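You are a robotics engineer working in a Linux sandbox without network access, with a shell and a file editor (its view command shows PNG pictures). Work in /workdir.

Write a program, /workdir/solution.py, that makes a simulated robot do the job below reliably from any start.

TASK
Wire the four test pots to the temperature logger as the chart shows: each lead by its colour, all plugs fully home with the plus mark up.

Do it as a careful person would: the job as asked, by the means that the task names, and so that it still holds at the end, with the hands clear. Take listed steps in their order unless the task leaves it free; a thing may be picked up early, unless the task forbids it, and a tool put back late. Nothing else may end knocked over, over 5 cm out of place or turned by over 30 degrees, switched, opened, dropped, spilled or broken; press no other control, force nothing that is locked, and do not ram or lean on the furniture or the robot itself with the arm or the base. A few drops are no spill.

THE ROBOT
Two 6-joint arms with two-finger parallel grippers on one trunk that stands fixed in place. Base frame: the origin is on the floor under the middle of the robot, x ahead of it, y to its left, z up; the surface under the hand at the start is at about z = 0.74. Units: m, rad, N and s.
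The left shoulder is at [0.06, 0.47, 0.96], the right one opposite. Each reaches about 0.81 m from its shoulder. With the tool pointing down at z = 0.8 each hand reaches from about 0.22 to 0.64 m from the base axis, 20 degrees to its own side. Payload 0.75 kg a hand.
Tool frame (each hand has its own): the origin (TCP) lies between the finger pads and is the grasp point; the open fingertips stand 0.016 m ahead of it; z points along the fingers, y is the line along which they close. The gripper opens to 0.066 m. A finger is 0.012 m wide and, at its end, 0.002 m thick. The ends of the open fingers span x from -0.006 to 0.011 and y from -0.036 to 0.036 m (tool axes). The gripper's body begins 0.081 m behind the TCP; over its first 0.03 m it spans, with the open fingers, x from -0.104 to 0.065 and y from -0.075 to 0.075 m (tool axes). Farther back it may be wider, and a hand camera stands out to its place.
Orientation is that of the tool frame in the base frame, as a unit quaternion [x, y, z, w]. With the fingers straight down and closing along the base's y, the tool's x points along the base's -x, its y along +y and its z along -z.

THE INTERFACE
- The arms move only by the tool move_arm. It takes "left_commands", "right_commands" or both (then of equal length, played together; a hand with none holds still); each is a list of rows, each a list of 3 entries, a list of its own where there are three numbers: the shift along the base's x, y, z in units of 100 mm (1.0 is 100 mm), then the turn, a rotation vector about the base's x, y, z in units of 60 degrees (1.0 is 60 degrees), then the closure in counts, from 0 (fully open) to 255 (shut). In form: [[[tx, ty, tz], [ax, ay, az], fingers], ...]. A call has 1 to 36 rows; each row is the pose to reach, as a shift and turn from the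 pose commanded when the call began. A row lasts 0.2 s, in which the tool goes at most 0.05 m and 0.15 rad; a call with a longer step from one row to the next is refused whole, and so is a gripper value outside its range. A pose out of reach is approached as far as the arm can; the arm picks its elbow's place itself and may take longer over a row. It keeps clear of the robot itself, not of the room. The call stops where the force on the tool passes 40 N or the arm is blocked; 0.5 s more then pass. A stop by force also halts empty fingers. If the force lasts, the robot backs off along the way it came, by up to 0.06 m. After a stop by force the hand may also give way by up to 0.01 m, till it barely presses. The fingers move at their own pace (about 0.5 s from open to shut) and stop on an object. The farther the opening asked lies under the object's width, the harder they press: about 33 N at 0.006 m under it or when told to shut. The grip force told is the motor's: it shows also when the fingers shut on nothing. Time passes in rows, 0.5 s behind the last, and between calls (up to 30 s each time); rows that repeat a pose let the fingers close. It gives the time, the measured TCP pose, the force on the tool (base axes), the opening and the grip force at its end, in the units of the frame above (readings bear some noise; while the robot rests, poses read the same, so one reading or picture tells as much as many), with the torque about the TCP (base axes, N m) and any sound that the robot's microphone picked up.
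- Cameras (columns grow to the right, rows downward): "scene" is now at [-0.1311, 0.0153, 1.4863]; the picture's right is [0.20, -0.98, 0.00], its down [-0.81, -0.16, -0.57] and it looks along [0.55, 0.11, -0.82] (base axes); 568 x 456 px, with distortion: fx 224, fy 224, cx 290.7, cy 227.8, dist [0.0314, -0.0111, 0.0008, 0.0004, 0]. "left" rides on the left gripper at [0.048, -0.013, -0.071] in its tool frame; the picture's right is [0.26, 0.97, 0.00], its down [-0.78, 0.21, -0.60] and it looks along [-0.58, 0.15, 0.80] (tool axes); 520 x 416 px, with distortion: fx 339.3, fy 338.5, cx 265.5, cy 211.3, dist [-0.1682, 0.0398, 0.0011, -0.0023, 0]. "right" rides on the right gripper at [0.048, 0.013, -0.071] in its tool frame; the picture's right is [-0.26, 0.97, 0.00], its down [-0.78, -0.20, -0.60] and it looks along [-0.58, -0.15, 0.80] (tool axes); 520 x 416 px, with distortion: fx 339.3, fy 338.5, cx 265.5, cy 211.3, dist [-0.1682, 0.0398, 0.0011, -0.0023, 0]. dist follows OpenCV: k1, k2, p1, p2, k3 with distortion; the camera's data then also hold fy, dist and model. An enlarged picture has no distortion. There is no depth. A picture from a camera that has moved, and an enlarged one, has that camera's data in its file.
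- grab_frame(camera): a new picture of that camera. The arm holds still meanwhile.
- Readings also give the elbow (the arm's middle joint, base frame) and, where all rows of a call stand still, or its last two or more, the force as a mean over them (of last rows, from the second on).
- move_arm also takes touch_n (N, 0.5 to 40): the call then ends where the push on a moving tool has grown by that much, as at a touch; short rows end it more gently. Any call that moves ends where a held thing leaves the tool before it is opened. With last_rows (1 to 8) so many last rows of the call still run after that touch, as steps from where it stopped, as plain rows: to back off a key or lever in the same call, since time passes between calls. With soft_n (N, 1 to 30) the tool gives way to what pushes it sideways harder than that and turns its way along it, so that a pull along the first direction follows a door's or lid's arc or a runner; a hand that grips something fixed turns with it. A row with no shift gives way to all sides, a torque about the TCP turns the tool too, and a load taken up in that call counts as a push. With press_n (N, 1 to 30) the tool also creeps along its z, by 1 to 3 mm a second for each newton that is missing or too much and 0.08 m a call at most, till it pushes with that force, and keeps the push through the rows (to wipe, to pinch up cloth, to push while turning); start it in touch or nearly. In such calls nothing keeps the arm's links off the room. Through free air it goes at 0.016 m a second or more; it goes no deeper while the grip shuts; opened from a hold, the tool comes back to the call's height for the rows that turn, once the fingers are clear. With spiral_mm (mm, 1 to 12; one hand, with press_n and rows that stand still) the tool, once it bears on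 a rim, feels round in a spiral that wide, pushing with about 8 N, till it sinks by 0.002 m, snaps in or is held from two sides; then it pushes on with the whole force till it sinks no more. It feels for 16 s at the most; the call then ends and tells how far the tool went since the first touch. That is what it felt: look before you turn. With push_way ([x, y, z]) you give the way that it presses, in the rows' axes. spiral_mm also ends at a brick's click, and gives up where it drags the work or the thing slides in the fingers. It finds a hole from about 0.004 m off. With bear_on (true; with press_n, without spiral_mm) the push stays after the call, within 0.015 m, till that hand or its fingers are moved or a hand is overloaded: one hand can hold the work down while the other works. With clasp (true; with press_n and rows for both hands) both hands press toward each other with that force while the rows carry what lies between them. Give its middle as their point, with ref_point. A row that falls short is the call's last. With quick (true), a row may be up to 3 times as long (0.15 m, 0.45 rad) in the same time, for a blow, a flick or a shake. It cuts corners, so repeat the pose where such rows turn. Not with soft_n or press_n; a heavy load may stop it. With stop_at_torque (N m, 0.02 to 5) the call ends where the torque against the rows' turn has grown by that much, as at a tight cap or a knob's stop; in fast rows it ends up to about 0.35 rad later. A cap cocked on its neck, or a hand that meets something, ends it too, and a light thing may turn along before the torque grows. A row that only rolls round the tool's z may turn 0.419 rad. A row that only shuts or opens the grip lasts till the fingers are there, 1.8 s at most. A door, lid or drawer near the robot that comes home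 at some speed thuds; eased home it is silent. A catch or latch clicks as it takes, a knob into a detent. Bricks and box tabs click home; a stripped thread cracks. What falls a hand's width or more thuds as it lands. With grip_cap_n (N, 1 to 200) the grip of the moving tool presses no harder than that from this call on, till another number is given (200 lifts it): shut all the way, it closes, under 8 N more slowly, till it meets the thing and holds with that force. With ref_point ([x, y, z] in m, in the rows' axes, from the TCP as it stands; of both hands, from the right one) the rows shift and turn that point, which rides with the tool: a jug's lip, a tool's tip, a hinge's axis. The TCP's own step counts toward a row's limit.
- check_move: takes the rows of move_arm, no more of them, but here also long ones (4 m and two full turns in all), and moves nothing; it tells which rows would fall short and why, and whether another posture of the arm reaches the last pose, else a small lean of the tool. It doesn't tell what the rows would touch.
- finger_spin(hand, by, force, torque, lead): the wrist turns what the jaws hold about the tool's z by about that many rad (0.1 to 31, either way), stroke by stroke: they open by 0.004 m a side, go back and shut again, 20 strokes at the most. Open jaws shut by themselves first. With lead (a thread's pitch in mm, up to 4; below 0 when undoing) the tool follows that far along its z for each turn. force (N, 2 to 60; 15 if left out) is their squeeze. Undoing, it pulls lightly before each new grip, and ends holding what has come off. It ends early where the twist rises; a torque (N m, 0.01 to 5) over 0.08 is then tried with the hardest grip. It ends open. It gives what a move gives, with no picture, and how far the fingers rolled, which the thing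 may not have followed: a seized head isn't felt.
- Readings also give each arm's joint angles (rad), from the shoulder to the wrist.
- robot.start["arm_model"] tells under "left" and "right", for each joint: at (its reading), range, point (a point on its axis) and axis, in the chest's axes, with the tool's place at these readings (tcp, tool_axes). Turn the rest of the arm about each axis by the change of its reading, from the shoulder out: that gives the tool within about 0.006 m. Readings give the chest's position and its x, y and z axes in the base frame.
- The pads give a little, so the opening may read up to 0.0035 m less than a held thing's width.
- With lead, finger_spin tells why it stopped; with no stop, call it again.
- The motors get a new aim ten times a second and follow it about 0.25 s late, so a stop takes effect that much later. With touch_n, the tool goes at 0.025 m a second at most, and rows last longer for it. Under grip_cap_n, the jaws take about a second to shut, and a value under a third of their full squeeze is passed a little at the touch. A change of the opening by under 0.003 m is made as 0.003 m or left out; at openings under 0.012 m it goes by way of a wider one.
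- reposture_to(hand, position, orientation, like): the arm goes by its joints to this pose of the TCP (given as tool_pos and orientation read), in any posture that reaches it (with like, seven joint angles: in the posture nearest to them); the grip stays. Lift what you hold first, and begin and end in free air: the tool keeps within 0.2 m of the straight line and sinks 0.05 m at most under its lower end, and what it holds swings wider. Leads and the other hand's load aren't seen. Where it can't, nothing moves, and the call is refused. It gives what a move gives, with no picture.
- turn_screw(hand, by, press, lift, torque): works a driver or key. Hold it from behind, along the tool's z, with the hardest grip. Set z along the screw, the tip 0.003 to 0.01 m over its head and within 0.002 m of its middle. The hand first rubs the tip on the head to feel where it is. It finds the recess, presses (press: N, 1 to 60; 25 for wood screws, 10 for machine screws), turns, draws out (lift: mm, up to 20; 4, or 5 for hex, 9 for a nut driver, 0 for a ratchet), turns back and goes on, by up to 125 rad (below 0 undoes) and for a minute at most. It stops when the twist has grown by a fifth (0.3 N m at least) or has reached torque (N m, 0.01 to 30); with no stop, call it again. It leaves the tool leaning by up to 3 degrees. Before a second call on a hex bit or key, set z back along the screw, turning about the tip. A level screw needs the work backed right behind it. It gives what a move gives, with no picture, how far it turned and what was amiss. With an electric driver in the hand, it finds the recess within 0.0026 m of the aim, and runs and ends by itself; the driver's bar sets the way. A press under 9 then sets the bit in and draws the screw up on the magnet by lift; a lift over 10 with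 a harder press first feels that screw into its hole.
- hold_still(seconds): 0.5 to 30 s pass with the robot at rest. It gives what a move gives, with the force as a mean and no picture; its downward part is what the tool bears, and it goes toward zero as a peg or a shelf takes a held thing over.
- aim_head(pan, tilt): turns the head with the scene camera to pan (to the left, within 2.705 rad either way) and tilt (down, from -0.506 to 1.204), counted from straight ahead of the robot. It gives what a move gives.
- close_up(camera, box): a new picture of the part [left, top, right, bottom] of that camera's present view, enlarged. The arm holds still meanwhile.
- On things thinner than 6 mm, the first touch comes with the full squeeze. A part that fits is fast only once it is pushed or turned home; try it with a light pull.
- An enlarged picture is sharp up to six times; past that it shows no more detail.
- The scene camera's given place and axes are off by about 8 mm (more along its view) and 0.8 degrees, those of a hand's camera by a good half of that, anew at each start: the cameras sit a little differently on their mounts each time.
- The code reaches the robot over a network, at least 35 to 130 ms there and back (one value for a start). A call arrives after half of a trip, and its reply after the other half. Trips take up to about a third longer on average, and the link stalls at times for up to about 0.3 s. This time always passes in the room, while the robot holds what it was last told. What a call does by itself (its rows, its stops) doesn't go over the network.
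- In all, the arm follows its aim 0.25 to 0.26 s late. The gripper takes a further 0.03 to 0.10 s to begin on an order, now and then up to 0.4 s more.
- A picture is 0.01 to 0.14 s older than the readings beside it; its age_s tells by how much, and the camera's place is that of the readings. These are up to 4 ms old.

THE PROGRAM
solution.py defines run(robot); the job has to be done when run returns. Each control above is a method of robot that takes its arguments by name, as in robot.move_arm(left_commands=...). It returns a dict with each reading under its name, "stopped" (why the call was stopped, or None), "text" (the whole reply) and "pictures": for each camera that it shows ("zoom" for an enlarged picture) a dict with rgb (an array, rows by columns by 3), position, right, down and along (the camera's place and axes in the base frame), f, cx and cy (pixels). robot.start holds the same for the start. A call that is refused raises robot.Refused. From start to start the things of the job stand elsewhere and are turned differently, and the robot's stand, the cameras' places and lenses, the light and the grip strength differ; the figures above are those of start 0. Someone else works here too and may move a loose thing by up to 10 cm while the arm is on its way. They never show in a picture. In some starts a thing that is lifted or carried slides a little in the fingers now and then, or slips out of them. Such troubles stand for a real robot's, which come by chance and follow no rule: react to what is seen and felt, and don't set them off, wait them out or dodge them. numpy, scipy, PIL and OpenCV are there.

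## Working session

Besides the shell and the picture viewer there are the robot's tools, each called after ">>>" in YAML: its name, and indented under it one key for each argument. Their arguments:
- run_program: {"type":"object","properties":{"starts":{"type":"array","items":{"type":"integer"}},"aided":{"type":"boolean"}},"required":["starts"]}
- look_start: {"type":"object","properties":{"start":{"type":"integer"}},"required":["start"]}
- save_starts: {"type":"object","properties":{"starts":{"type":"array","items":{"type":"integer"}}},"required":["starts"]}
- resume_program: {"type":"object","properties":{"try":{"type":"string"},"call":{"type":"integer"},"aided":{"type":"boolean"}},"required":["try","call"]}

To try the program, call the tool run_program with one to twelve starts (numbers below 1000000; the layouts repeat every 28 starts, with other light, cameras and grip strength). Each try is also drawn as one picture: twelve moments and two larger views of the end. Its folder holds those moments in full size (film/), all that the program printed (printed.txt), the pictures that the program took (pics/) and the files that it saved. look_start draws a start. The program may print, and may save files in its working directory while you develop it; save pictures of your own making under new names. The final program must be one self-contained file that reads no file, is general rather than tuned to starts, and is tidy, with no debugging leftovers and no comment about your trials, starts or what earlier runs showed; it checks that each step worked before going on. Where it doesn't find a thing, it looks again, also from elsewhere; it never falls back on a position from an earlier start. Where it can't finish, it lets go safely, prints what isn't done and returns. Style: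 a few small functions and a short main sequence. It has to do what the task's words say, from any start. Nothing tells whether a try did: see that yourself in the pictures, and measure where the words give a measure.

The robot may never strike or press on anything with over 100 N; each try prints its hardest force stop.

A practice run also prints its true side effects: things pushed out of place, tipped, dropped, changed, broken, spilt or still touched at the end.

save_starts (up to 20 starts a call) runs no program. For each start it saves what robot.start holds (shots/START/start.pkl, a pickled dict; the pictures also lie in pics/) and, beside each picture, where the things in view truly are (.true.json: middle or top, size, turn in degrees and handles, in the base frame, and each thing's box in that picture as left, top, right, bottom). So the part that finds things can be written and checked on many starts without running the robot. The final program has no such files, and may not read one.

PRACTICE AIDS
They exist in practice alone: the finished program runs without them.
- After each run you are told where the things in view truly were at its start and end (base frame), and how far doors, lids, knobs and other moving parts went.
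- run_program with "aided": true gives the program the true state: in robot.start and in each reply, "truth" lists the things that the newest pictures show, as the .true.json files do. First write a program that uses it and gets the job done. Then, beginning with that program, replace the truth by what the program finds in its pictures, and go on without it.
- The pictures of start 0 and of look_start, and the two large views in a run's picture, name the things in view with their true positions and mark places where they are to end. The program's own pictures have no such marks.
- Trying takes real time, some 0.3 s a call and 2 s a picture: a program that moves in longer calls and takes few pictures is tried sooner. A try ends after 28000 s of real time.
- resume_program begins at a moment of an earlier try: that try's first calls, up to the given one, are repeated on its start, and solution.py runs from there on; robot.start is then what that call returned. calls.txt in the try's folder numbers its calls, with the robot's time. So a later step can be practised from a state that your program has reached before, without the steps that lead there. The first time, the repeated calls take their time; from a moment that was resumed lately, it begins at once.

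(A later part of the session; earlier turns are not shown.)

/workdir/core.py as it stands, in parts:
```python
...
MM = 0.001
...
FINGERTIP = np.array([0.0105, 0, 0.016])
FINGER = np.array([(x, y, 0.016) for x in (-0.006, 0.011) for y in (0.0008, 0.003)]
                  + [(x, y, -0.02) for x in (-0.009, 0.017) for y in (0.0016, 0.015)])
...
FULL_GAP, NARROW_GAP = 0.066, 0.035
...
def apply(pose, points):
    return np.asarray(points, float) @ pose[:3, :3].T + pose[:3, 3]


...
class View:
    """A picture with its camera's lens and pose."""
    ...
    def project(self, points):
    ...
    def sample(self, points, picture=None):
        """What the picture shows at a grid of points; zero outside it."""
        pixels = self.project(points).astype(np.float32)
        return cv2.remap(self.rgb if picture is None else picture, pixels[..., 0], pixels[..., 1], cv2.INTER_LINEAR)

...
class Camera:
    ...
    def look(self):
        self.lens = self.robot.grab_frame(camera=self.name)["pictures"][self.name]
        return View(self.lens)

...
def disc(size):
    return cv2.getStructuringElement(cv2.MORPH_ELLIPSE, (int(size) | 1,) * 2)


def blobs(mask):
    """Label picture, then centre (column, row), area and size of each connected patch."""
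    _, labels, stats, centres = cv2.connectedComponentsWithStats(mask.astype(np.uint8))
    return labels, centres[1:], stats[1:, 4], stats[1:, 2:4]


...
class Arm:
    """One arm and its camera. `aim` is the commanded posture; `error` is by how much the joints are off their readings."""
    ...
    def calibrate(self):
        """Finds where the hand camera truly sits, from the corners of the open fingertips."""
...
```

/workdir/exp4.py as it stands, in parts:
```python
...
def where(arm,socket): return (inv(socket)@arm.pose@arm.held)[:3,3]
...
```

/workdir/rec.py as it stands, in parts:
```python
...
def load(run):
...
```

View /workdir/v/a.png

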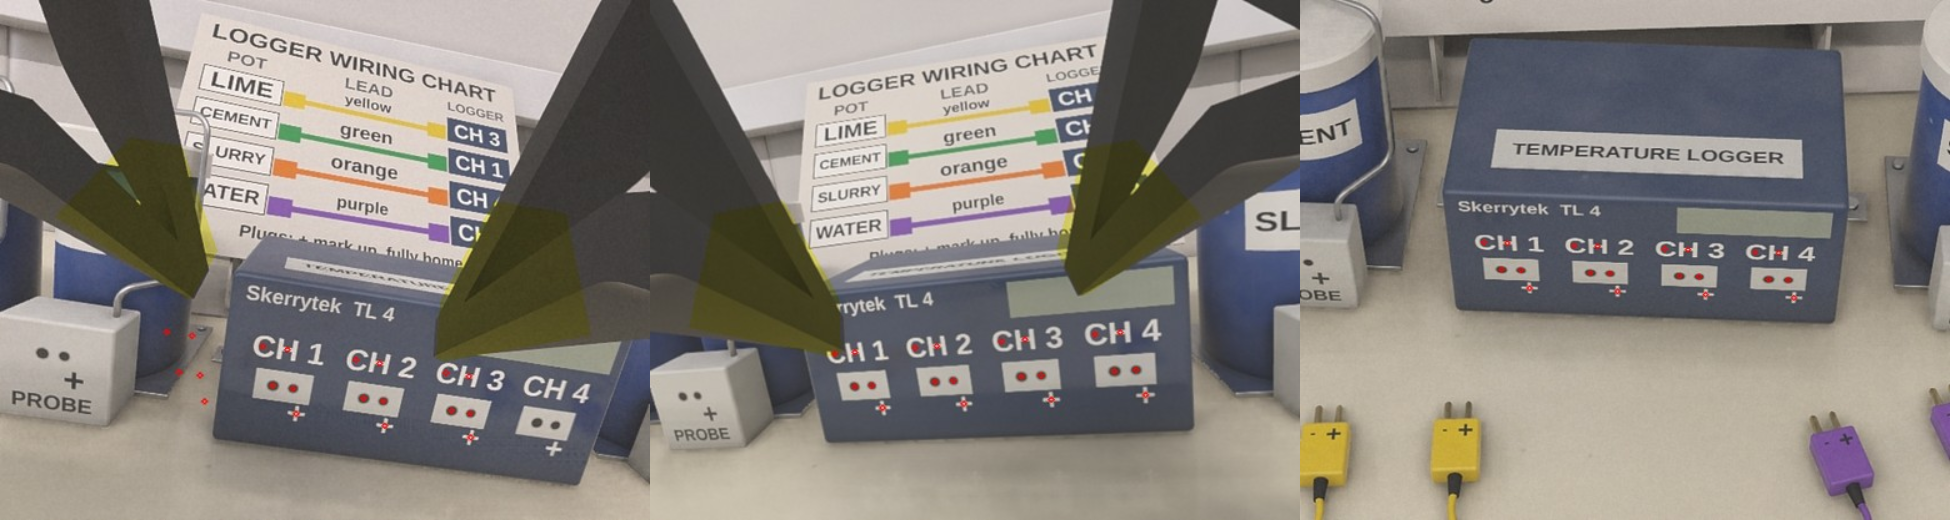

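```bash
cd /workdir && grep -v -E "^#[0-9]+ +(plug|holes|sock) " runs/030_start325/log.txt | cut -c1-170 | grep -v PLAN | head -150
```

```text
#11 chart {'yellow': ('pot 1', 'CH 3'), 'green': ('pot 2', 'CH 1'), 'orange': ('pot 3', 'CH 4'), 'purple': ('pot 4', 'CH 2')}
#13 bearings left [21.4 16.4 -0.1] err [-0.5  0.6 -1.1  1.2  1.9 -1.9] mount [2.7 5.7 3.7]
#16 bearings right [21.4 24.   1.3] err [ 1.3  0.3 -0.7 -3.7  1.1  2.6] mount [1.5 2.3 7.4]
#20 MOVE orange pot 3 from [400. 344.] -20 to [340. 360.]
#20  pick left orange 33 tip 1.0
#29    creep 1 [-0.3 -1.1 -1.3] [-0.5 -1.1 -0.2] [-2.8  2.7  5.1]
#31    creep 2 [ -0.5  -1.1 -12.2] [ 0.9 -0.9 -0.2] [-8.   4.5  9.6]
#33   held [ 0.9  0.4 -0.6] [-0.8  1.  -0.2] gap 0.0238
#38    creep 4 [  1.   -0.1 -16.3] [-2.  -0.1 -0.4] [-2.6  2.9  4.3]
#38   put [2.  0.3 0.3] [0.7 0.2 0.1] [-2.6  2.9  4.3]
#45 MOVE green pot 2 from [ 469. -247.] -10 to [295. -60.]
#45  pick right green 22 tip 1.0
#54    creep 1 [-0.3 -0.5 -1.7] [-0.4 -0.6 -0.4] [1.  0.9 3.7]
#57    creep 3 [ -0.4  -0.6 -12.4] [-0.6 -1.2 -8. ] [-8.4 -3.6 18.8]
#59 pick FAILED the fingers hold the green plug too high up
#62    creep 2 [ -0.8  -0.3 -16.9] [ 0.7  0.3 -0.1] [0.  0.3 3.5]
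#62   put [-0.7 -0.4  0.1] [-0.3 -0.   0.1] [0.  0.3 3.5]
#69 MOVE green CH 1 from [ 459. -317.] -10 to [ 340. -320.]
#69  pick right green 30 tip 1.0
#78    creep 1 [ 0.7 -0.3 -1.7] [ 0.4 -0.  -0.4] [-5.2 -3.9  3.9]
#81    creep 3 [  0.4  -0.  -12.4] [-2.1 -1.1 -6.8] [-8.4 -3.5 14.1]
#83   held [-3.1  1.7 -4.9] [-0.6  0.1  0.3] gap 0.0239
#88    creep 4 [ -2.1   2.4 -19.8] [-0.1  0.4  0.9] [-3.7 -3.3  2.6]
#88   put [-0.1 -0.6 -1.1] [-0.3  0.5 -0.5] [-3.7 -3.3  2.6]
#95 MOVE green pot 2 from [ 441. -249.] -10 to [340. -40.]
#95  pick right green 26 tip 1.0
#105    creep 2 [-1.6 -1.2 -3.3] [-0.6 -0.2  0.6] [2.  1.5 2.7]
#108    creep 3 [ -0.6  -0.2 -11.4] [ 0.1 -0.3 -7.7] [-10.   -3.3  20.9]
#110 pick FAILED the fingers hold the green plug too high up
#115    creep 4 [  1.5   1.1 -14. ] [-1.3 -1.6 -0.2] [-2.8 -2.1  3.9]
#115   put [0.9 1.7 0.1] [-0.3  0.6  0.2] [-2.8 -2.1  3.9]
#122 MOVE yellow CH 3 from [439. 241.] 40 to [385. 100.]
#122  pick left yellow 26 tip 1.0
#131    creep 1 [-0.5  1.1 -3.3] [0.1 0.9 0.2] [ 1.8 -1.6  4.4]
#133    creep 2 [  0.1   0.9 -11.8] [ 0.8 -0.2 -0.9] [-3.4  0.2  9.6]
#135   held [ 1.4  1.  -0.6] [-0.5  0.7  1.5] gap 0.0241
#138    creep 2 [ 3.6 -1.8 -8.2] [0.4 0.4 0.6] [-4.9  6.8  2.7]
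#138   put [-0.6 -0.5 -0.9] [ 0.8  0.9 -0.8] [-4.9  6.8  2.7]
#145 MOVE purple CH 2 from [472. 110.] -20 to socket
#145  pick left purple 26 tip 1.0
#154    creep 1 [-0.5  0.3 -2.2] [ 0.5 -0.5 -0.5] [ 2.  -1.8  3.5]
#157    creep 3 [  0.5  -0.5 -12.5] [ 0.6 -0.3 -0.4] [-12.1  11.5  10.2]
#159   held [ 0.3  1.2 -0. ] [-0.4 -0.4  2.3] gap 0.0242
#159  plug_in CH 2
#178   entered [-11.   -0.3  -0.2] [0.2 0.6 0.4] [-13.9  12.    4.9] held [0.1 1.  0. ] [-0.2 -0.   1.9] q [1.35, -0.47, 0.75]
#179    push 3.5 [-9.8 -0.  -0.1] [0.  0.4 0.6] [-6.8  1.1  3.9] 
#180    push 7.0 [-7.3  0.7 -0.4] [ 0.2 -0.  -0.1] [-10.6   3.2   1.9] 
#181    push 10.5 [-5.6  0.4 -0.5] [ 0.1 -0.1 -0.4] [-19.    6.4   3.9] 
#182    push 14.0 [-0.8  0.7 -0.2] [-0.  -0.2 -0.4] [-18.    3.5   1.5] snap
#182  HOME
#189 MOVE purple pot 4 from [443.  49.] -10 to [430.  -0.]
#189  pick left purple 26 tip 1.0
#197    creep 0 [-0.3 -1.  -0.4] [-0.3 -1.  -0.4] [ 0.6 -1.6  3.3]
#200    creep 3 [ -0.3  -1.  -12.4] [ 0.1  0.1 -0.7] [-10.4  13.1   8.6]
#202   held [-0.4  0.1 -0.1] [-1.2 -0.2 -1.2] gap 0.0239
#206    creep 3 [  1.6   0.3 -13.9] [-1.1  0.7  0.6] [-7.7 12.5  2.8]
#206   put [ 1.1 -0.6 -0.6] [ 0.8 -0.2 -0.5] [-7.7 12.5  2.8]
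#213 MOVE green pot 2 from [ 443. -242.] 0 to [ 295. -140.]
#213  pick right green 22 tip 1.0
#222    creep 1 [ 1.6 -0.4 -1.2] [ 0.9 -1.1  0. ] [-5.1 -3.6  3.5]
#224    creep 2 [  0.9  -1.1 -12. ] [-0.1 -2.1 -8.4] [-8.2 -4.9  9. ]
#226 pick FAILED the fingers hold the green plug too high up
#229    creep 2 [ -1.1  -1.  -14.7] [ 0.3 -0.8 -0. ] [2.  1.9 3.6]
#229   put [-0.1  0.9  0.1] [-0.1 -0.3  0.3] [2.  1.9 3.6]
#236 MOVE green pot 2 from [ 439. -240.] 0 to [ 295. -180.]
#236  pick right green 18 tip 1.0
#245    creep 1 [ 0.2 -0.1 -2.9] [-0.3  0.3 -0.3] [-4.4 -2.4  3.8]
#247    creep 2 [ -0.3   0.3 -12.3] [-0.7 -0.1 -9.4] [-10.   -5.7  12.8]
#249 pick FAILED the fingers hold the green plug too high up
#252    creep 2 [ -0.3  -0.5 -14.6] [ 0.2 -0.8 -0.3] [1.6 1.8 4. ]
#252   put [-0.3  0.9  0.3] [-0.   0.2  0.6] [1.6 1.8 4. ]
#259 MOVE green pot 2 from [ 439. -236.] 0 to [ 295. -220.]
#259  pick right green 30 tip 1.0
#269    creep 2 [ 0.7  1.5 -0.8] [-1.1  0.3  0.7] [-5.3 -4.6  4.1]
#272    creep 3 [ -1.1   0.3 -11.3] [-2.3 -1.9 -6.4] [-6.5 -3.7 15.4]
#274   held [-3.8  2.2 -5.5] [0.  0.3 4.4] gap 0.0243
#279    creep 4 [ -2.6   2.1 -17.4] [ 1.5 -1.2  1.4] [-3.5 -6.6  2.4]
#279   put [-1.5  1.  -1.4] [-0.7  0.   0. ] [-3.5 -6.6  2.4]
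#286 MOVE purple pot 4 from [437.  -7.] -10 to socket
#286  pick right purple 33 tip 1.0
#298    creep 4 [-2.2 -2.7 -6.9] [-1.4 -1.7 -5.6] [ -9.  -15.2   2.5]
#302    creep 4 [ -1.4  -1.7 -17.6] [-0.9 -2.2 -5.9] [3.  8.3 9.9]
#304   held [-0.8  1.9 -5.1] [-0.8  0.8  1.1] gap 0.0239
#304  plug_in pot 4
#321   entered [-10.8   0.4  -0.2] [ 0.2 -0.2 -0.1] [-9.1 -5.7  3.6] held [-1.   2.  -5.1] [-0.4  1.1  1. ] q [1.85, -1.01, 0.39]
#322    push 3.5 [-9.2 -0.1  0. ] [0.1 0.1 0.2] [-11.6  -3.4   4. ] 
#323    push 7.0 [-6.5 -0.1  0.1] [ 0.1 -0.2  0.2] [-9.8 -1.7  2.1] 
#324    push 10.5 [-3.9 -0.6 -0.2] [ 0.3 -0.1 -0.2] [-15.3  -1.    2.6] 
#325    push 14.0 [-2.1 -0.6 -0.1] [0.1 0.1 0.1] [-25.6  -5.    5.1] 
#326 send FAILED the right arm stopped in row 2 (right hand): the force on the tool passed its limit at 40 N (the readings are from after the stop); the commanded pose is
#326 push FAILED the right arm stopped in row 2 (right hand): the force on the tool passed its limit at 40 N (the readings are from after the stop); the commanded pose is
#327    push 21.0 [-1.7 -0.9 -0.4] [-0.4  0.2  0.2] [-34.8  -2.4  11.7] 
#328 send FAILED the right arm stopped in row 2 (right hand): the force on the tool passed its limit at 40 N (the readings are from after the stop); the commanded pose is
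#328 push FAILED the right arm stopped in row 2 (right hand): the force on the tool passed its limit at 40 N (the readings are from after the stop); the commanded pose is
#329 send FAILED the right arm stopped in row 3 (right hand): the force on the tool passed its limit at 43 N (the readings are from after the stop); the commanded pose is
#329 push FAILED the right arm stopped in row 3 (right hand): the force on the tool passed its limit at 43 N (the readings are from after the stop); the commanded pose is
#330 send FAILED the right arm stopped in row 3 (right hand): the force on the tool passed its limit at 44 N (the readings are from after the stop); the commanded pose is
#330 push FAILED the right arm stopped in row 3 (right hand): the force on the tool passed its limit at 44 N (the readings are from after the stop); the commanded pose is
#330   draw_out
#331    push -1.0 [-2.4 -0.3  0.4] [-0.3 -0.3  0.6] [ 8.4  3.7 -2.6] 
#332    push -3.0 [-2.6 -0.2  0.3] [-0.1 -0.5  0.3] [12.6  5.3 -5.6] 
#333    push -5.0 [-4.   0.3  0.4] [ 0.2 -0.3  0. ] [ 6.3  0.7 -2.2] 
#334    push -7.0 [-6.5  0.6  0.2] [ 0.2 -0.4 -0.1] [10.5  3.5 -1.4] 
#335    push -9.0 [-10.2   0.4   0.1] [0.2 0.  0. ] [7.7 0.8 0.7] 
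#336    push -11.0 [-20.6   6.5  -4. ] [0.1 0.6 0.6] [ 5.7  6.  -2.9] 
#351   entered [-11.5   0.1  -0.5] [0.4 0.2 0.3] [-9.2 -5.4  3.6] held [-1.   2.  -5.1] [-0.3  1.   0.8] q [1.85, -0.97, 0.38]
#352    push 3.5 [-9.  -0.1 -0.8] [ 0.2 -0.1 -0.4] [-8.8 -3.1  3.5] 
#353    push 7.0 [-6.  -0.3 -0.6] [-0. -0. -0.] [-12.   -3.6   3.9] 
#354    push 10.5 [-3.9 -0.6 -0.7] [ 0.   0.2 -0.2] [-21.1  -4.8   4.5] 
#355    push 14.0 [-2.6 -0.8 -0.8] [ 0.1 -0.  -0.3] [-23.2  -4.3   6.6] 
#356    push 17.5 [-1.9 -0.8 -1. ] [-0.3  0.1  0.1] [-35.6  -5.8  10.8] 
#357 send FAILED the right arm stopped in row 2 (right hand): the force on the tool passed its limit at 40 N (the readings are from after the stop); the commanded pose is
#357 push FAILED the right arm stopped in row 2 (right hand): the force on the tool passed its limit at 40 N (the readings are from after the stop); the commanded pose is
#358 send FAILED the right arm stopped in row 3 (right hand): the force on the tool passed its limit at 40 N (the readings are from after the stop); the commanded pose is
#358 push FAILED the right arm stopped in row 3 (right hand): the force on the tool passed its limit at 40 N (the readings are from after the stop); the commanded pose is
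#359 send FAILED the right arm stopped in row 3 (right hand): the force on the tool passed its limit at 41 N (the readings are from after the stop); the commanded pose is
#359 push FAILED the right arm stopped in row 3 (right hand): the force on the tool passed its limit at 41 N (the readings are from after the stop); the commanded pose is
#360 send FAILED the right arm stopped in row 3 (right hand): the force on the tool passed its limit at 48 N (the readings are from after the stop); the commanded pose is
#360 push FAILED the right arm stopped in row 3 (right hand): the force on the tool passed its limit at 48 N (the readings are from after the stop); the commanded pose is
#360   draw_out
#361    push -1.0 [-2.7 -0.2  0.7] [-0.  -0.4  0.4] [11.   5.5 -4.5] 
#362    push -3.0 [-2.8 -0.2  0.8] [ 0.2 -0.5  0.1] [11.2  3.6 -4.5] 
#363    push -5.0 [-3.2 -0.1  0.5] [ 0.1 -0.4  0.3] [10.   2.5 -4.4] 
#364    push -7.0 [-5.1  0.1  0.4] [ 0.2 -0.5  0.1] [ 9.1  0.6 -1.8] 
#365    push -9.0 [-8.1  0.3  0.3] [0.3 0.1 0.1] [ 9.5  1.9 -2.3] 
#366    push -11.0 [-18.6   7.2  -1.8] [0.3 0.4 0.7] [ 5.8  3.9 -2.2] 
#381   entered [-10.2   0.4   0.7] [-0.1 -0.  -0.1] [-9.5 -6.2  4.2] held [-1.  2. -5.] [-0.2  0.9  0.7] q [1.84, -0.98, 0.4]
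#382    push 3.5 [-8.8 -0.   0.7] [ 0.  -0.  -0.3] [-12.5  -4.1   6.1] 
#383    push 7.0 [-5.9 -0.6  0.9] [-0.1 -0.3  0.1] [-10.8  -3.2   3.3] 
#384    push 10.5 [-3.6 -0.6  1.1] [ 0.3 -0.1 -0.1] [-16.4  -1.9   4.6] 
#385    push 14.0 [-1.6 -0.6  1. ] [ 0.1 -0.1  0.3] [-25.1  -6.3   6.4] 
#386    push 17.5 [-1.2 -0.7  0.8] [0.  0.1 0.4] [-35.3 -10.   11.6] 
#387 send FAILED the right arm stopped in row 2 (right hand): the force on the tool passed its limit at 40 N (the readings are from after the stop); the commanded pose is
#387 push FAILED the right arm stopped in row 2 (right hand): the force on the tool passed its limit at 40 N (the readings are from after the stop); the commanded pose is
#388    push 24.5 [-1.2 -0.9  0.7] [-0.3  0.   0.4] [-35.9  -2.9   7.4] 
#389 send FAILED the right arm stopped in row 2 (right hand): the force on the tool passed its limit at 40 N (the readings are from after the stop); the commanded pose is
#389 push FAILED the right arm stopped in row 2 (right hand): the force on the tool passed its limit at 40 N (the readings are from after the stop); the commanded pose is
#390 send FAILED the right arm stopped in row 3 (right hand): the force on the tool passed its limit at 43 N (the readings are from after the stop); the commanded pose is
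#390 push FAILED the right arm stopped in row 3 (right hand): the force on the tool passed its limit at 43 N (the readings are from after the stop); the commanded pose is
#390   draw_out
#391    push -1.0 [-2.  -0.3  0.7] [-0.3 -0.2  0.4] [ 9.7  4.8 -5.7] 
#392    push -3.0 [-2.4 -0.3  0.7] [ 0.  -0.4  0.2] [13.5  5.5 -4.6] 
#393    push -5.0 [-3.   0.1  0.5] [ 0.  -0.4  0.2] [13.   2.5 -5.6] 
#394    push -7.0 [-5.2  0.1  0.3] [ 0.2 -0.3  0.1] [ 9.8  1.  -1.4] 
#395    push -9.0 [-8.3  0.3  0.5] [-0.  -0.3  0.1] [10.4  2.3 -0.8] 
#396    push -11.0 [-17.3   7.7  -1.5] [0.2 0.5 0.7] [ 4.5  3.7 -2.8] 
#411   entered [-11.2  -0.6  -0.2] [ 0.1 -0.  -0.6] [-8.5 -5.   2.7] held [-1.   1.9 -5. ] [-0.1  0.8  0.5] q [1.84, -0.98, 0.4]
#412    push 3.5 [-9.8 -1.2  0.2] [-0.1  0.2  0. ] [-10.5  -2.5   4. ] 
#413    push 7.0 [-6.3 -1.3  0.1] [-0.  0. -0.] [-11.6  -3.7   1.6] 
#414    push 10.5 [-4.2 -1.3  0.2] [-0.  -0.1 -0. ] [-17.7  -4.7   3.2] 
```

```bash
cd /workdir && ls runs/030_start325/pics | head -30; ls runs/030_start325/ov | sed -n 1,60p | tr '\n' ' '; grep -h bearings runs/0{2[5-9],30}*/log.txt | sed 's/.*bearings \([a-z]*\).*mount/\1/' | sort | awk '{printf "%s; ", $0}'
```

```text
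000_left.json
000_left.png
000_right.json
000_right.png
000_scene.json
000_scene.png
002_left.json
002_left.png
005_right.json
005_right.png
007_scene.json
007_scene.png
008_zoom.json
008_zoom.png
009_zoom.json
009_zoom.png
010_zoom.json
010_zoom.png
011_zoom.json
011_zoom.png
012_zoom.json
012_zoom.png
015_zoom.json
015_zoom.png
020_zoom.json
020_zoom.png
023_zoom.json
023_zoom.png
024_zoom.json
024_zoom.png
007sock.jpg 013sock.jpg 016sock.jpg 020map.jpg 022plug.jpg 024plug.jpg 027plug.jpg 033plug.jpg 045map.jpg 047plug.jpg 049plug.jpg 052plug.jpg 059plug.jpg 069map.jpg 071plug.jpg 073plug.jpg 076plug.jpg 083plug.jpg 095map.jpg 097plug.jpg 099plug.jpg 1012holesfail.jpg 1012plug.jpg 1014holes.jpg 1014plug.jpg 1016holes.jpg 1016plug.jpg 102plug.jpg 1044holes.jpg 1044plug.jpg 1046holes.jpg 1046plug.jpg 1048holes.jpg 1048plug.jpg 1061holes.jpg 1061plug.jpg 1063holes.jpg 1063plug.jpg 1065holes.jpg 1065plug.jpg 1096holes.jpg 1096plug.jpg 1098holesfail.jpg 1098plug.jpg 1100holes.jpg 1100plug.jpg 110plug.jpg 1137holes.jpg 1137plug.jpg 1139holes.jpg 1139plug.jpg 1141holes.jpg 1141plug.jpg 1168map.jpg 1170plug.jpg 1172plug.jpg 1175plug.jpg 1182plug.jpg 1192map.jpg 1194plug.jpg left [  6.4  -1.7 -13.2]; left [ 0.2 -4.  -2.3]; left [ 0.5 -0.1 -0.8]; left [ 0.8  0.3 -2.8]; left [ 0.9 -3.9 -1.2]; left [ 1.5 -0.4 -2.4]; left [ 1.6  0.1 -0.4]; left [ 2.4 -1.3 -1.2]; left [ 2.9 -0.7  3.1]; left [ 3.1 -4.7  2.6]; left [ 3.2  3.4 -9.3]; left [ 4.  -0.9 -6.6]; left [ 4.4  2.  -1.2]; left [ 4.4  5.3 -1.9]; left [ 4.6 -2.4  2.8]; left [ 4.8 -2.4 -6. ]; left [ 4.9 -4.8  0.4]; left [ 5.2 -1.9 -4.4]; left [ 5.7 -0.1 -1.5]; left [ 6.4  3.4 -0.4]; left [ 7.8 -1.3 -7.1]; left [ 9.5 -0.7 -0.2]; left [-0.4 -1.  -1.3]; left [-1.1  3.2  4.6]; left [-1.2  1.3  1.9]; left [-2.6  6.1 -4.3]; left [-3.   1.6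 -6.4]; left [-6.7 -3.   7.5]; left [-8.1  6.5  3. ]; left [0.1 2.7 1.1]; left [0.7 4.4 0.3]; left [10.8 -3.7 -2.3]; left [12.5 -2.7 -9.2]; left [2.3 2.9 2.8]; left [2.4 5.3 0.8]; left [2.7 5.7 3.7]; right [  3.7 -10.8   1.8]; right [ 0.8 -1.3 -2.2]; right [ 0.9 -7.6  4.5]; right [ 1.   0.1 -0.2]; right [ 1.  -2.3 -1.5]; right [ 1.3 -2.3 -1.7]; right [ 2.  -1.9  3.3]; right [ 2.1 -5.3 -6.2]; right [ 2.2 -1.2  0.2]; right [ 2.8 -2.4  6.6]; right [ 3.3 -1.2  4.7]; right [ 3.4 -1.2 -1.7]; right [ 4.2 -0.6 -1.2]; right [ 5.3 -2.2 -3.4]; right [ 6.4  3.  -4.9]; right [ 6.5  2.2 -7.8]; right [ 9.   1.7 -3.5]; right [-0.2  5.4  2.4]; right [-0.6  1.2 -0.7]; right [-0.8 -3.1  2.9]; right [-1.9 -2.2  3.8]; right [-2.2  1.2 -1.5]; right [-2.2  1.3  1.7]; right [-2.2 -1.3  1.3]; right [-3.1 -6.   8.2]; right [-3.4 -1.   5. ]; right [-3.5 -3.6  7.3]; right [-3.7 -1.   8. ]; right [-4.5  4.9  9.6]; right [0.2 1.8 2.8]; right [1.5 2.3 7.4]; right [1.8 0.5 0.1]; right [1.8 2.9 6.3]; right [2.8 2.3 1.1]; right [5.4 0.9 0.2]; right [9.5 1.9 3.1]; 
```

```bash
cd /workdir && cat > t40.py <<'E'
# calibration overlay: t40.py RUN side
import sys,cv2,numpy as np,core,rec
from core import *
def overlay(run,side):
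    log=[]
    import pickle
    with open(f'runs/{run}/rec.pkl','rb') as f:
        for _ in range(9):
            e=pickle.load(f)
            for v in e[2]['pictures'].values(): v['rgb']=cv2.imdecode(v['rgb'],1)
            log.append(e)
    R=type('R',(),{})(); R.start=log[0][2]
    g=[e[2] for e in log if e[0]=='grab_frame' and e[1]['camera']==side][0]
    R.grab_frame=lambda camera: g
    arm=Arm(R,side); arm.calibrate()
    ims=[]
    for pic in (R.start['pictures'][side],g['pictures'][side]):
        v=View(pic,arm.mount); im=cv2.resize(v.rgb,None,fx=2,fy=2,interpolation=cv2.INTER_CUBIC)
        for s in (1,-1):
            for p in v.project((FINGER+[0,FULL_GAP/2,0])*[1,s,1]): cv2.circle(im,(int(p[0]*2+.5),int(p[1]*2+.5)),3,(255,0,0),1)
            p=v.project(FINGERTIP+[0,s*FULL_GAP/2,0]); cv2.circle(im,(int(p[0]*2+.5),int(p[1]*2+.5)),6,(0,255,0),1)
        ims.append(im[::-1,::-1,::-1])
    print((arm.mount-arm.given_mount)[:3,3]*1000, R.start[side+'_finger_gap'], g[side+'_finger_gap'] if side+'_finger_gap' in g else None)
    return np.hstack(ims)
if __name__=='__main__': cv2.imwrite('v/a.png',overlay(*sys.argv[1:3]))
E
python3 t40.py 030_start325 right; python3 -c "
import cv2,numpy as np
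ims=[cv2.imread(f'runs/030_start325/ov/{n}.jpg') for n in ('059plug','083plug','304plug','033plug')]
cv2.imwrite('v/b.png',np.hstack(ims))"
```

```text
[1.5426683  2.28263076 7.43643098] 0.066 None
```

View /workdir/v/a.png

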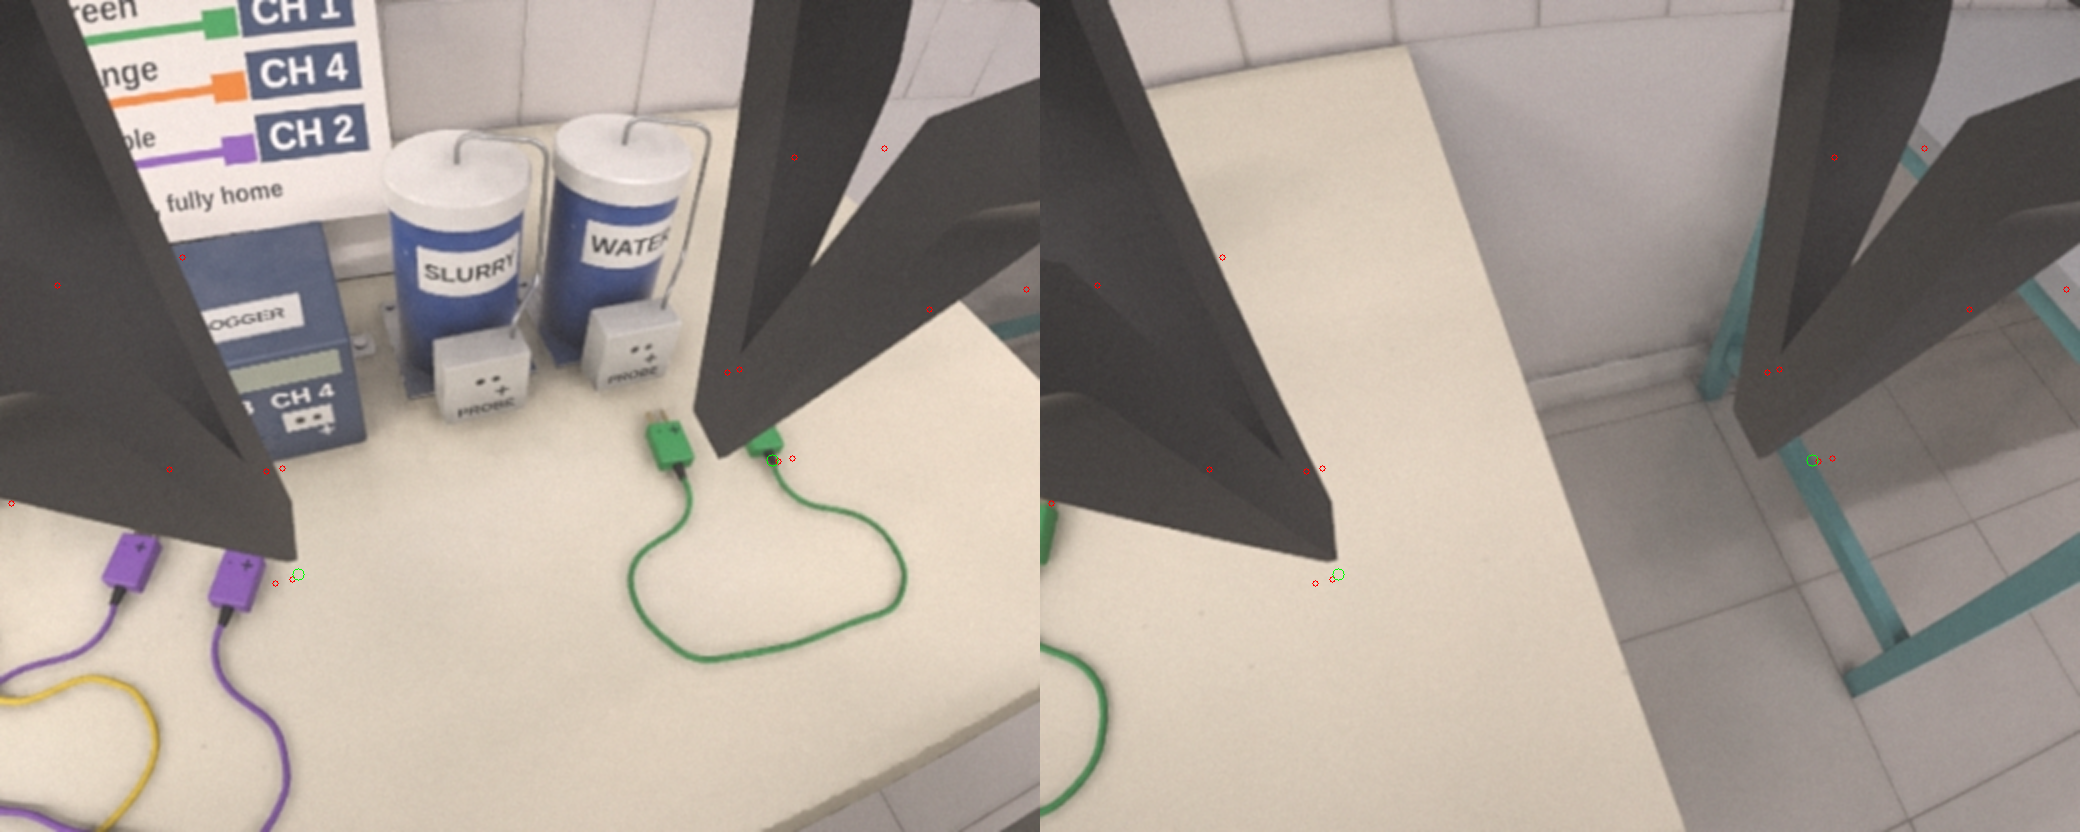

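View /workdir/v/b.png

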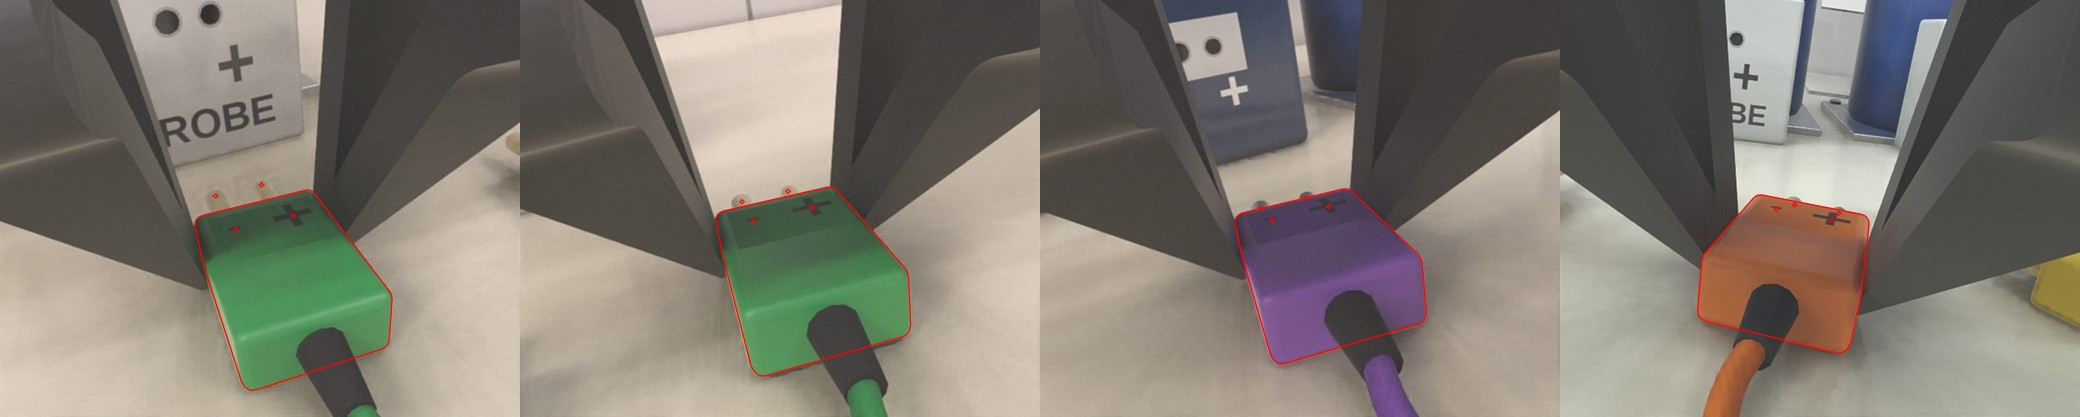

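```bash
cd /workdir && cat > t41.py <<'E'
import sys,cv2,numpy as np,core,pickle,glob
from core import *
def setup(run,side):
    log=[]
    with open(f'runs/{run}/rec.pkl','rb') as f:
        for _ in range(9):
            e=pickle.load(f)
            for v in e[2]['pictures'].values(): v['rgb']=cv2.imdecode(v['rgb'],1)
            log.append(e)
    R=type('R',(),{})(); R.start=log[0][2]
    g=[e[2] for e in log if e[0]=='grab_frame' and e[1]['camera']==side][0]
    R.grab_frame=lambda camera: g
    return Arm(R,side)
def corners(self):
        views = [View(self.camera.lens), self.camera.look()]
        x, y = np.meshgrid(np.arange(-25, 28, 0.1), np.arange(12, 62, 0.1), indexing="ij")
        ims=[];cs=[]
        for side in (1, -1):
            grid = np.stack([x * MM, side * y * MM, np.full_like(x, FINGERTIP[2])], -1)
            shade = np.max([view.sample(apply(view.pose @ inv(self.mount), grid)).max(2) for view in views], 0)
            finger, ground = np.percentile(shade, [10, 80])
            dark = cv2.morphologyEx((shade < 0.6 * finger + 0.4 * ground).astype(np.uint8), cv2.MORPH_OPEN, disc(5))
            labels, _, areas, _ = blobs(dark)
            corner = np.argmax(np.where(labels == 1 + areas.argmax(), 0.83 * x - 0.56 * y, -np.inf))
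            im=np.dstack([shade,shade,np.maximum(shade,dark*120)]).copy(); r,c=np.unravel_index(corner,x.shape); cv2.circle(im,(int(c),int(r)),6,(0,255,0),1); ims.append(im); cs.append(grid.reshape(-1,3)[corner]*1000)
        return np.hstack(ims),cs
if __name__=='__main__':
    a=setup(*sys.argv[1:3]); im,cs=corners(a); print(cs); cv2.imwrite('v/a.png',im)
E
python3 t41.py 030_start325 right
```

```text
[array([ 3. , 32.4, 16. ]), array([  7.6, -39.2,  16. ])]
```

View /workdir/v/a.png

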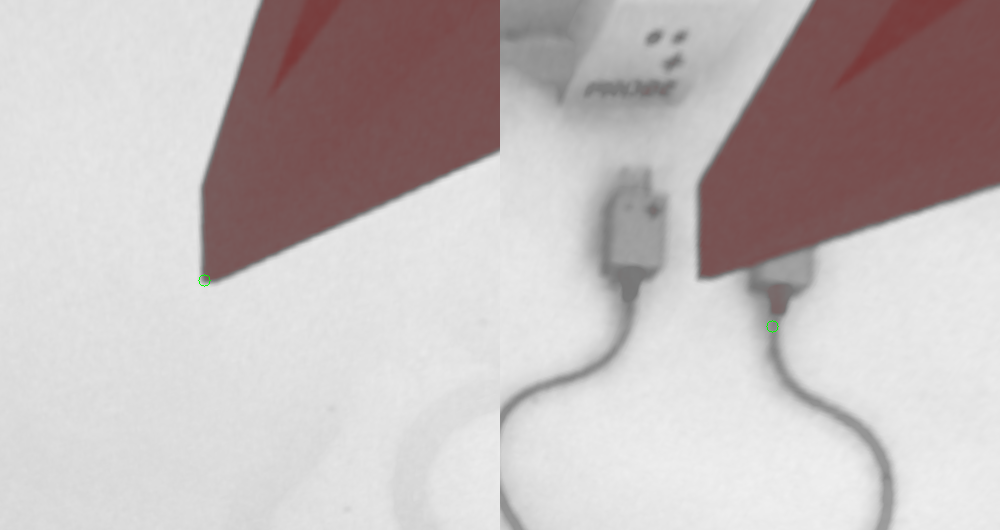

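```bash
cd /workdir && ls runs/030_start325/ov | awk -F'[a-z]' '$1>=280 && $1<=385' | tr '\n' ' '; ls runs/030_start325/film; grep -E "^#3[01][0-9] " runs/030_start325/log.txt | cut -c1-160;  grep -E "^#3[345][0-9] " runs/030_start325/log.txt | grep holes| cut -c1-160; grep -E "HOME|plug_in|pick [lr]" runs/030_start325/log.txt | tail -22
```

```text
286map.jpg 288plug.jpg 290plug.jpg 293plug.jpg 304plug.jpg 306plug.jpg 306sock.jpg 308holes.jpg 308plug.jpg 310holes.jpg 310plug.jpg 312holes.jpg 312plug.jpg 314holes.jpg 314plug.jpg 339holes.jpg 339plug.jpg 341holes.jpg 341plug.jpg 343holes.jpg 343plug.jpg 369holes.jpg 369plug.jpg 371holes.jpg 371plug.jpg 373holes.jpg 373plug.jpg 00_0s.png
01_31s.png
02_99s.png
03_163s.png
04_253s.png
05_384s.png
06_544s.png
07_744s.png
08_1029s.png
09_1202s.png
10_1404s.png
11_1597s.png
#302    creep 4 [ -1.4  -1.7 -17.6] [-0.9 -2.2 -5.9] [3.  8.3 9.9]
#304   held [-0.8  1.9 -5.1] [-0.8  0.8  1.1] gap 0.0239
#304  plug_in pot 4
#306    sock 3 [-1.4 -2.3 -4.8] [ 0.1 -0.5  0.3] at [-91.1  16.4   3.4] [-0.4  1.1  0.1]
#308    holes [ 0.9 -0.7  0.2] at [-61.7   0.4  -1.8] [0.  0.6 0.1]
#310    holes [ 1.1 -0.9 -0.2] at [-42.    0.7  -1.5] [-0.   0.3  0. ]
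#312    holes [ 0.1 -0.3  0.2] at [-30.   -1.8  -0.9] [-0.1  0.1 -0.1]
#314    holes [-0.6 -0.1  0.1] at [-21.6   0.   -1.3] [-0.  -0.1 -0. ]
#339    holes [ 0.4  0.4 -0.1] at [-42.1  -1.9  -1.9] [ 0.2 -0.  -0.3]
#341    holes [ 0.1 -0.3 -0.3] at [-31.6  -1.2  -1. ] [-0.3  0.3 -0.1]
#343    holes [-0.2  0.   0.2] at [-23.   -0.5  -1.8] [0.1 0.1 0.3]
#213  pick right green 22 tip 1.0
#236  pick right green 18 tip 1.0
#259  pick right green 30 tip 1.0
#286  pick right purple 33 tip 1.0
#304  plug_in pot 4
#489 plug_in FAILED the purple plug did not go into pot 4
#499  pick right purple 26 tip 1.0
#521  pick right purple 22 tip 1.0
#541  pick right purple 30 tip 1.0
#555  plug_in pot 4
#739 plug_in FAILED the purple plug did not go into pot 4
#751  pick right purple 36 tip 1.0
#765  plug_in pot 4
#952 plug_in FAILED the purple plug did not go into pot 4
#963  pick right purple 26 tip 1.0
#979  plug_in pot 4
#1157 plug_in FAILED the purple plug did not go into pot 4
#1168  pick right purple 22 tip 1.0
#1192  pick right purple 30 tip 1.0
#1207  plug_in pot 4
#1215 plug_in FAILED the socket's holes are not in view
#1226  pick right purple 18 tip 1.0
```

```bash
cd /workdir && python3 -c "
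import cv2,numpy as np
ims=[cv2.imread(f'runs/030_start325/ov/{n}.jpg') for n in ('306sock','310holes','314holes','343holes')]
a=np.hstack(ims)
f=[cv2.imread(f'runs/030_start325/film/{n}.png') for n in ('06_544s','07_744s')]
print(f[0].shape)
b=np.hstack([cv2.resize(i,(1040,int(i.shape[0]*1040/i.shape[1]))) for i in f])
cv2.imwrite('v/b.png',np.vstack([a,b]))"; sed -n '320,330p' runs/030_start325/calls.txt
```

```text
(400, 640, 3)
320 537.4 s move_arm
321 538.2 s move_arm
322 539.2 s move_arm
323 540.2 s move_arm
324 541.2 s move_arm
325 542.2 s move_arm
326 543.6 s move_arm
327 544.6 s move_arm
328 545.8 s move_arm
329 547.3 s move_arm
330 548.7 s move_arm
```

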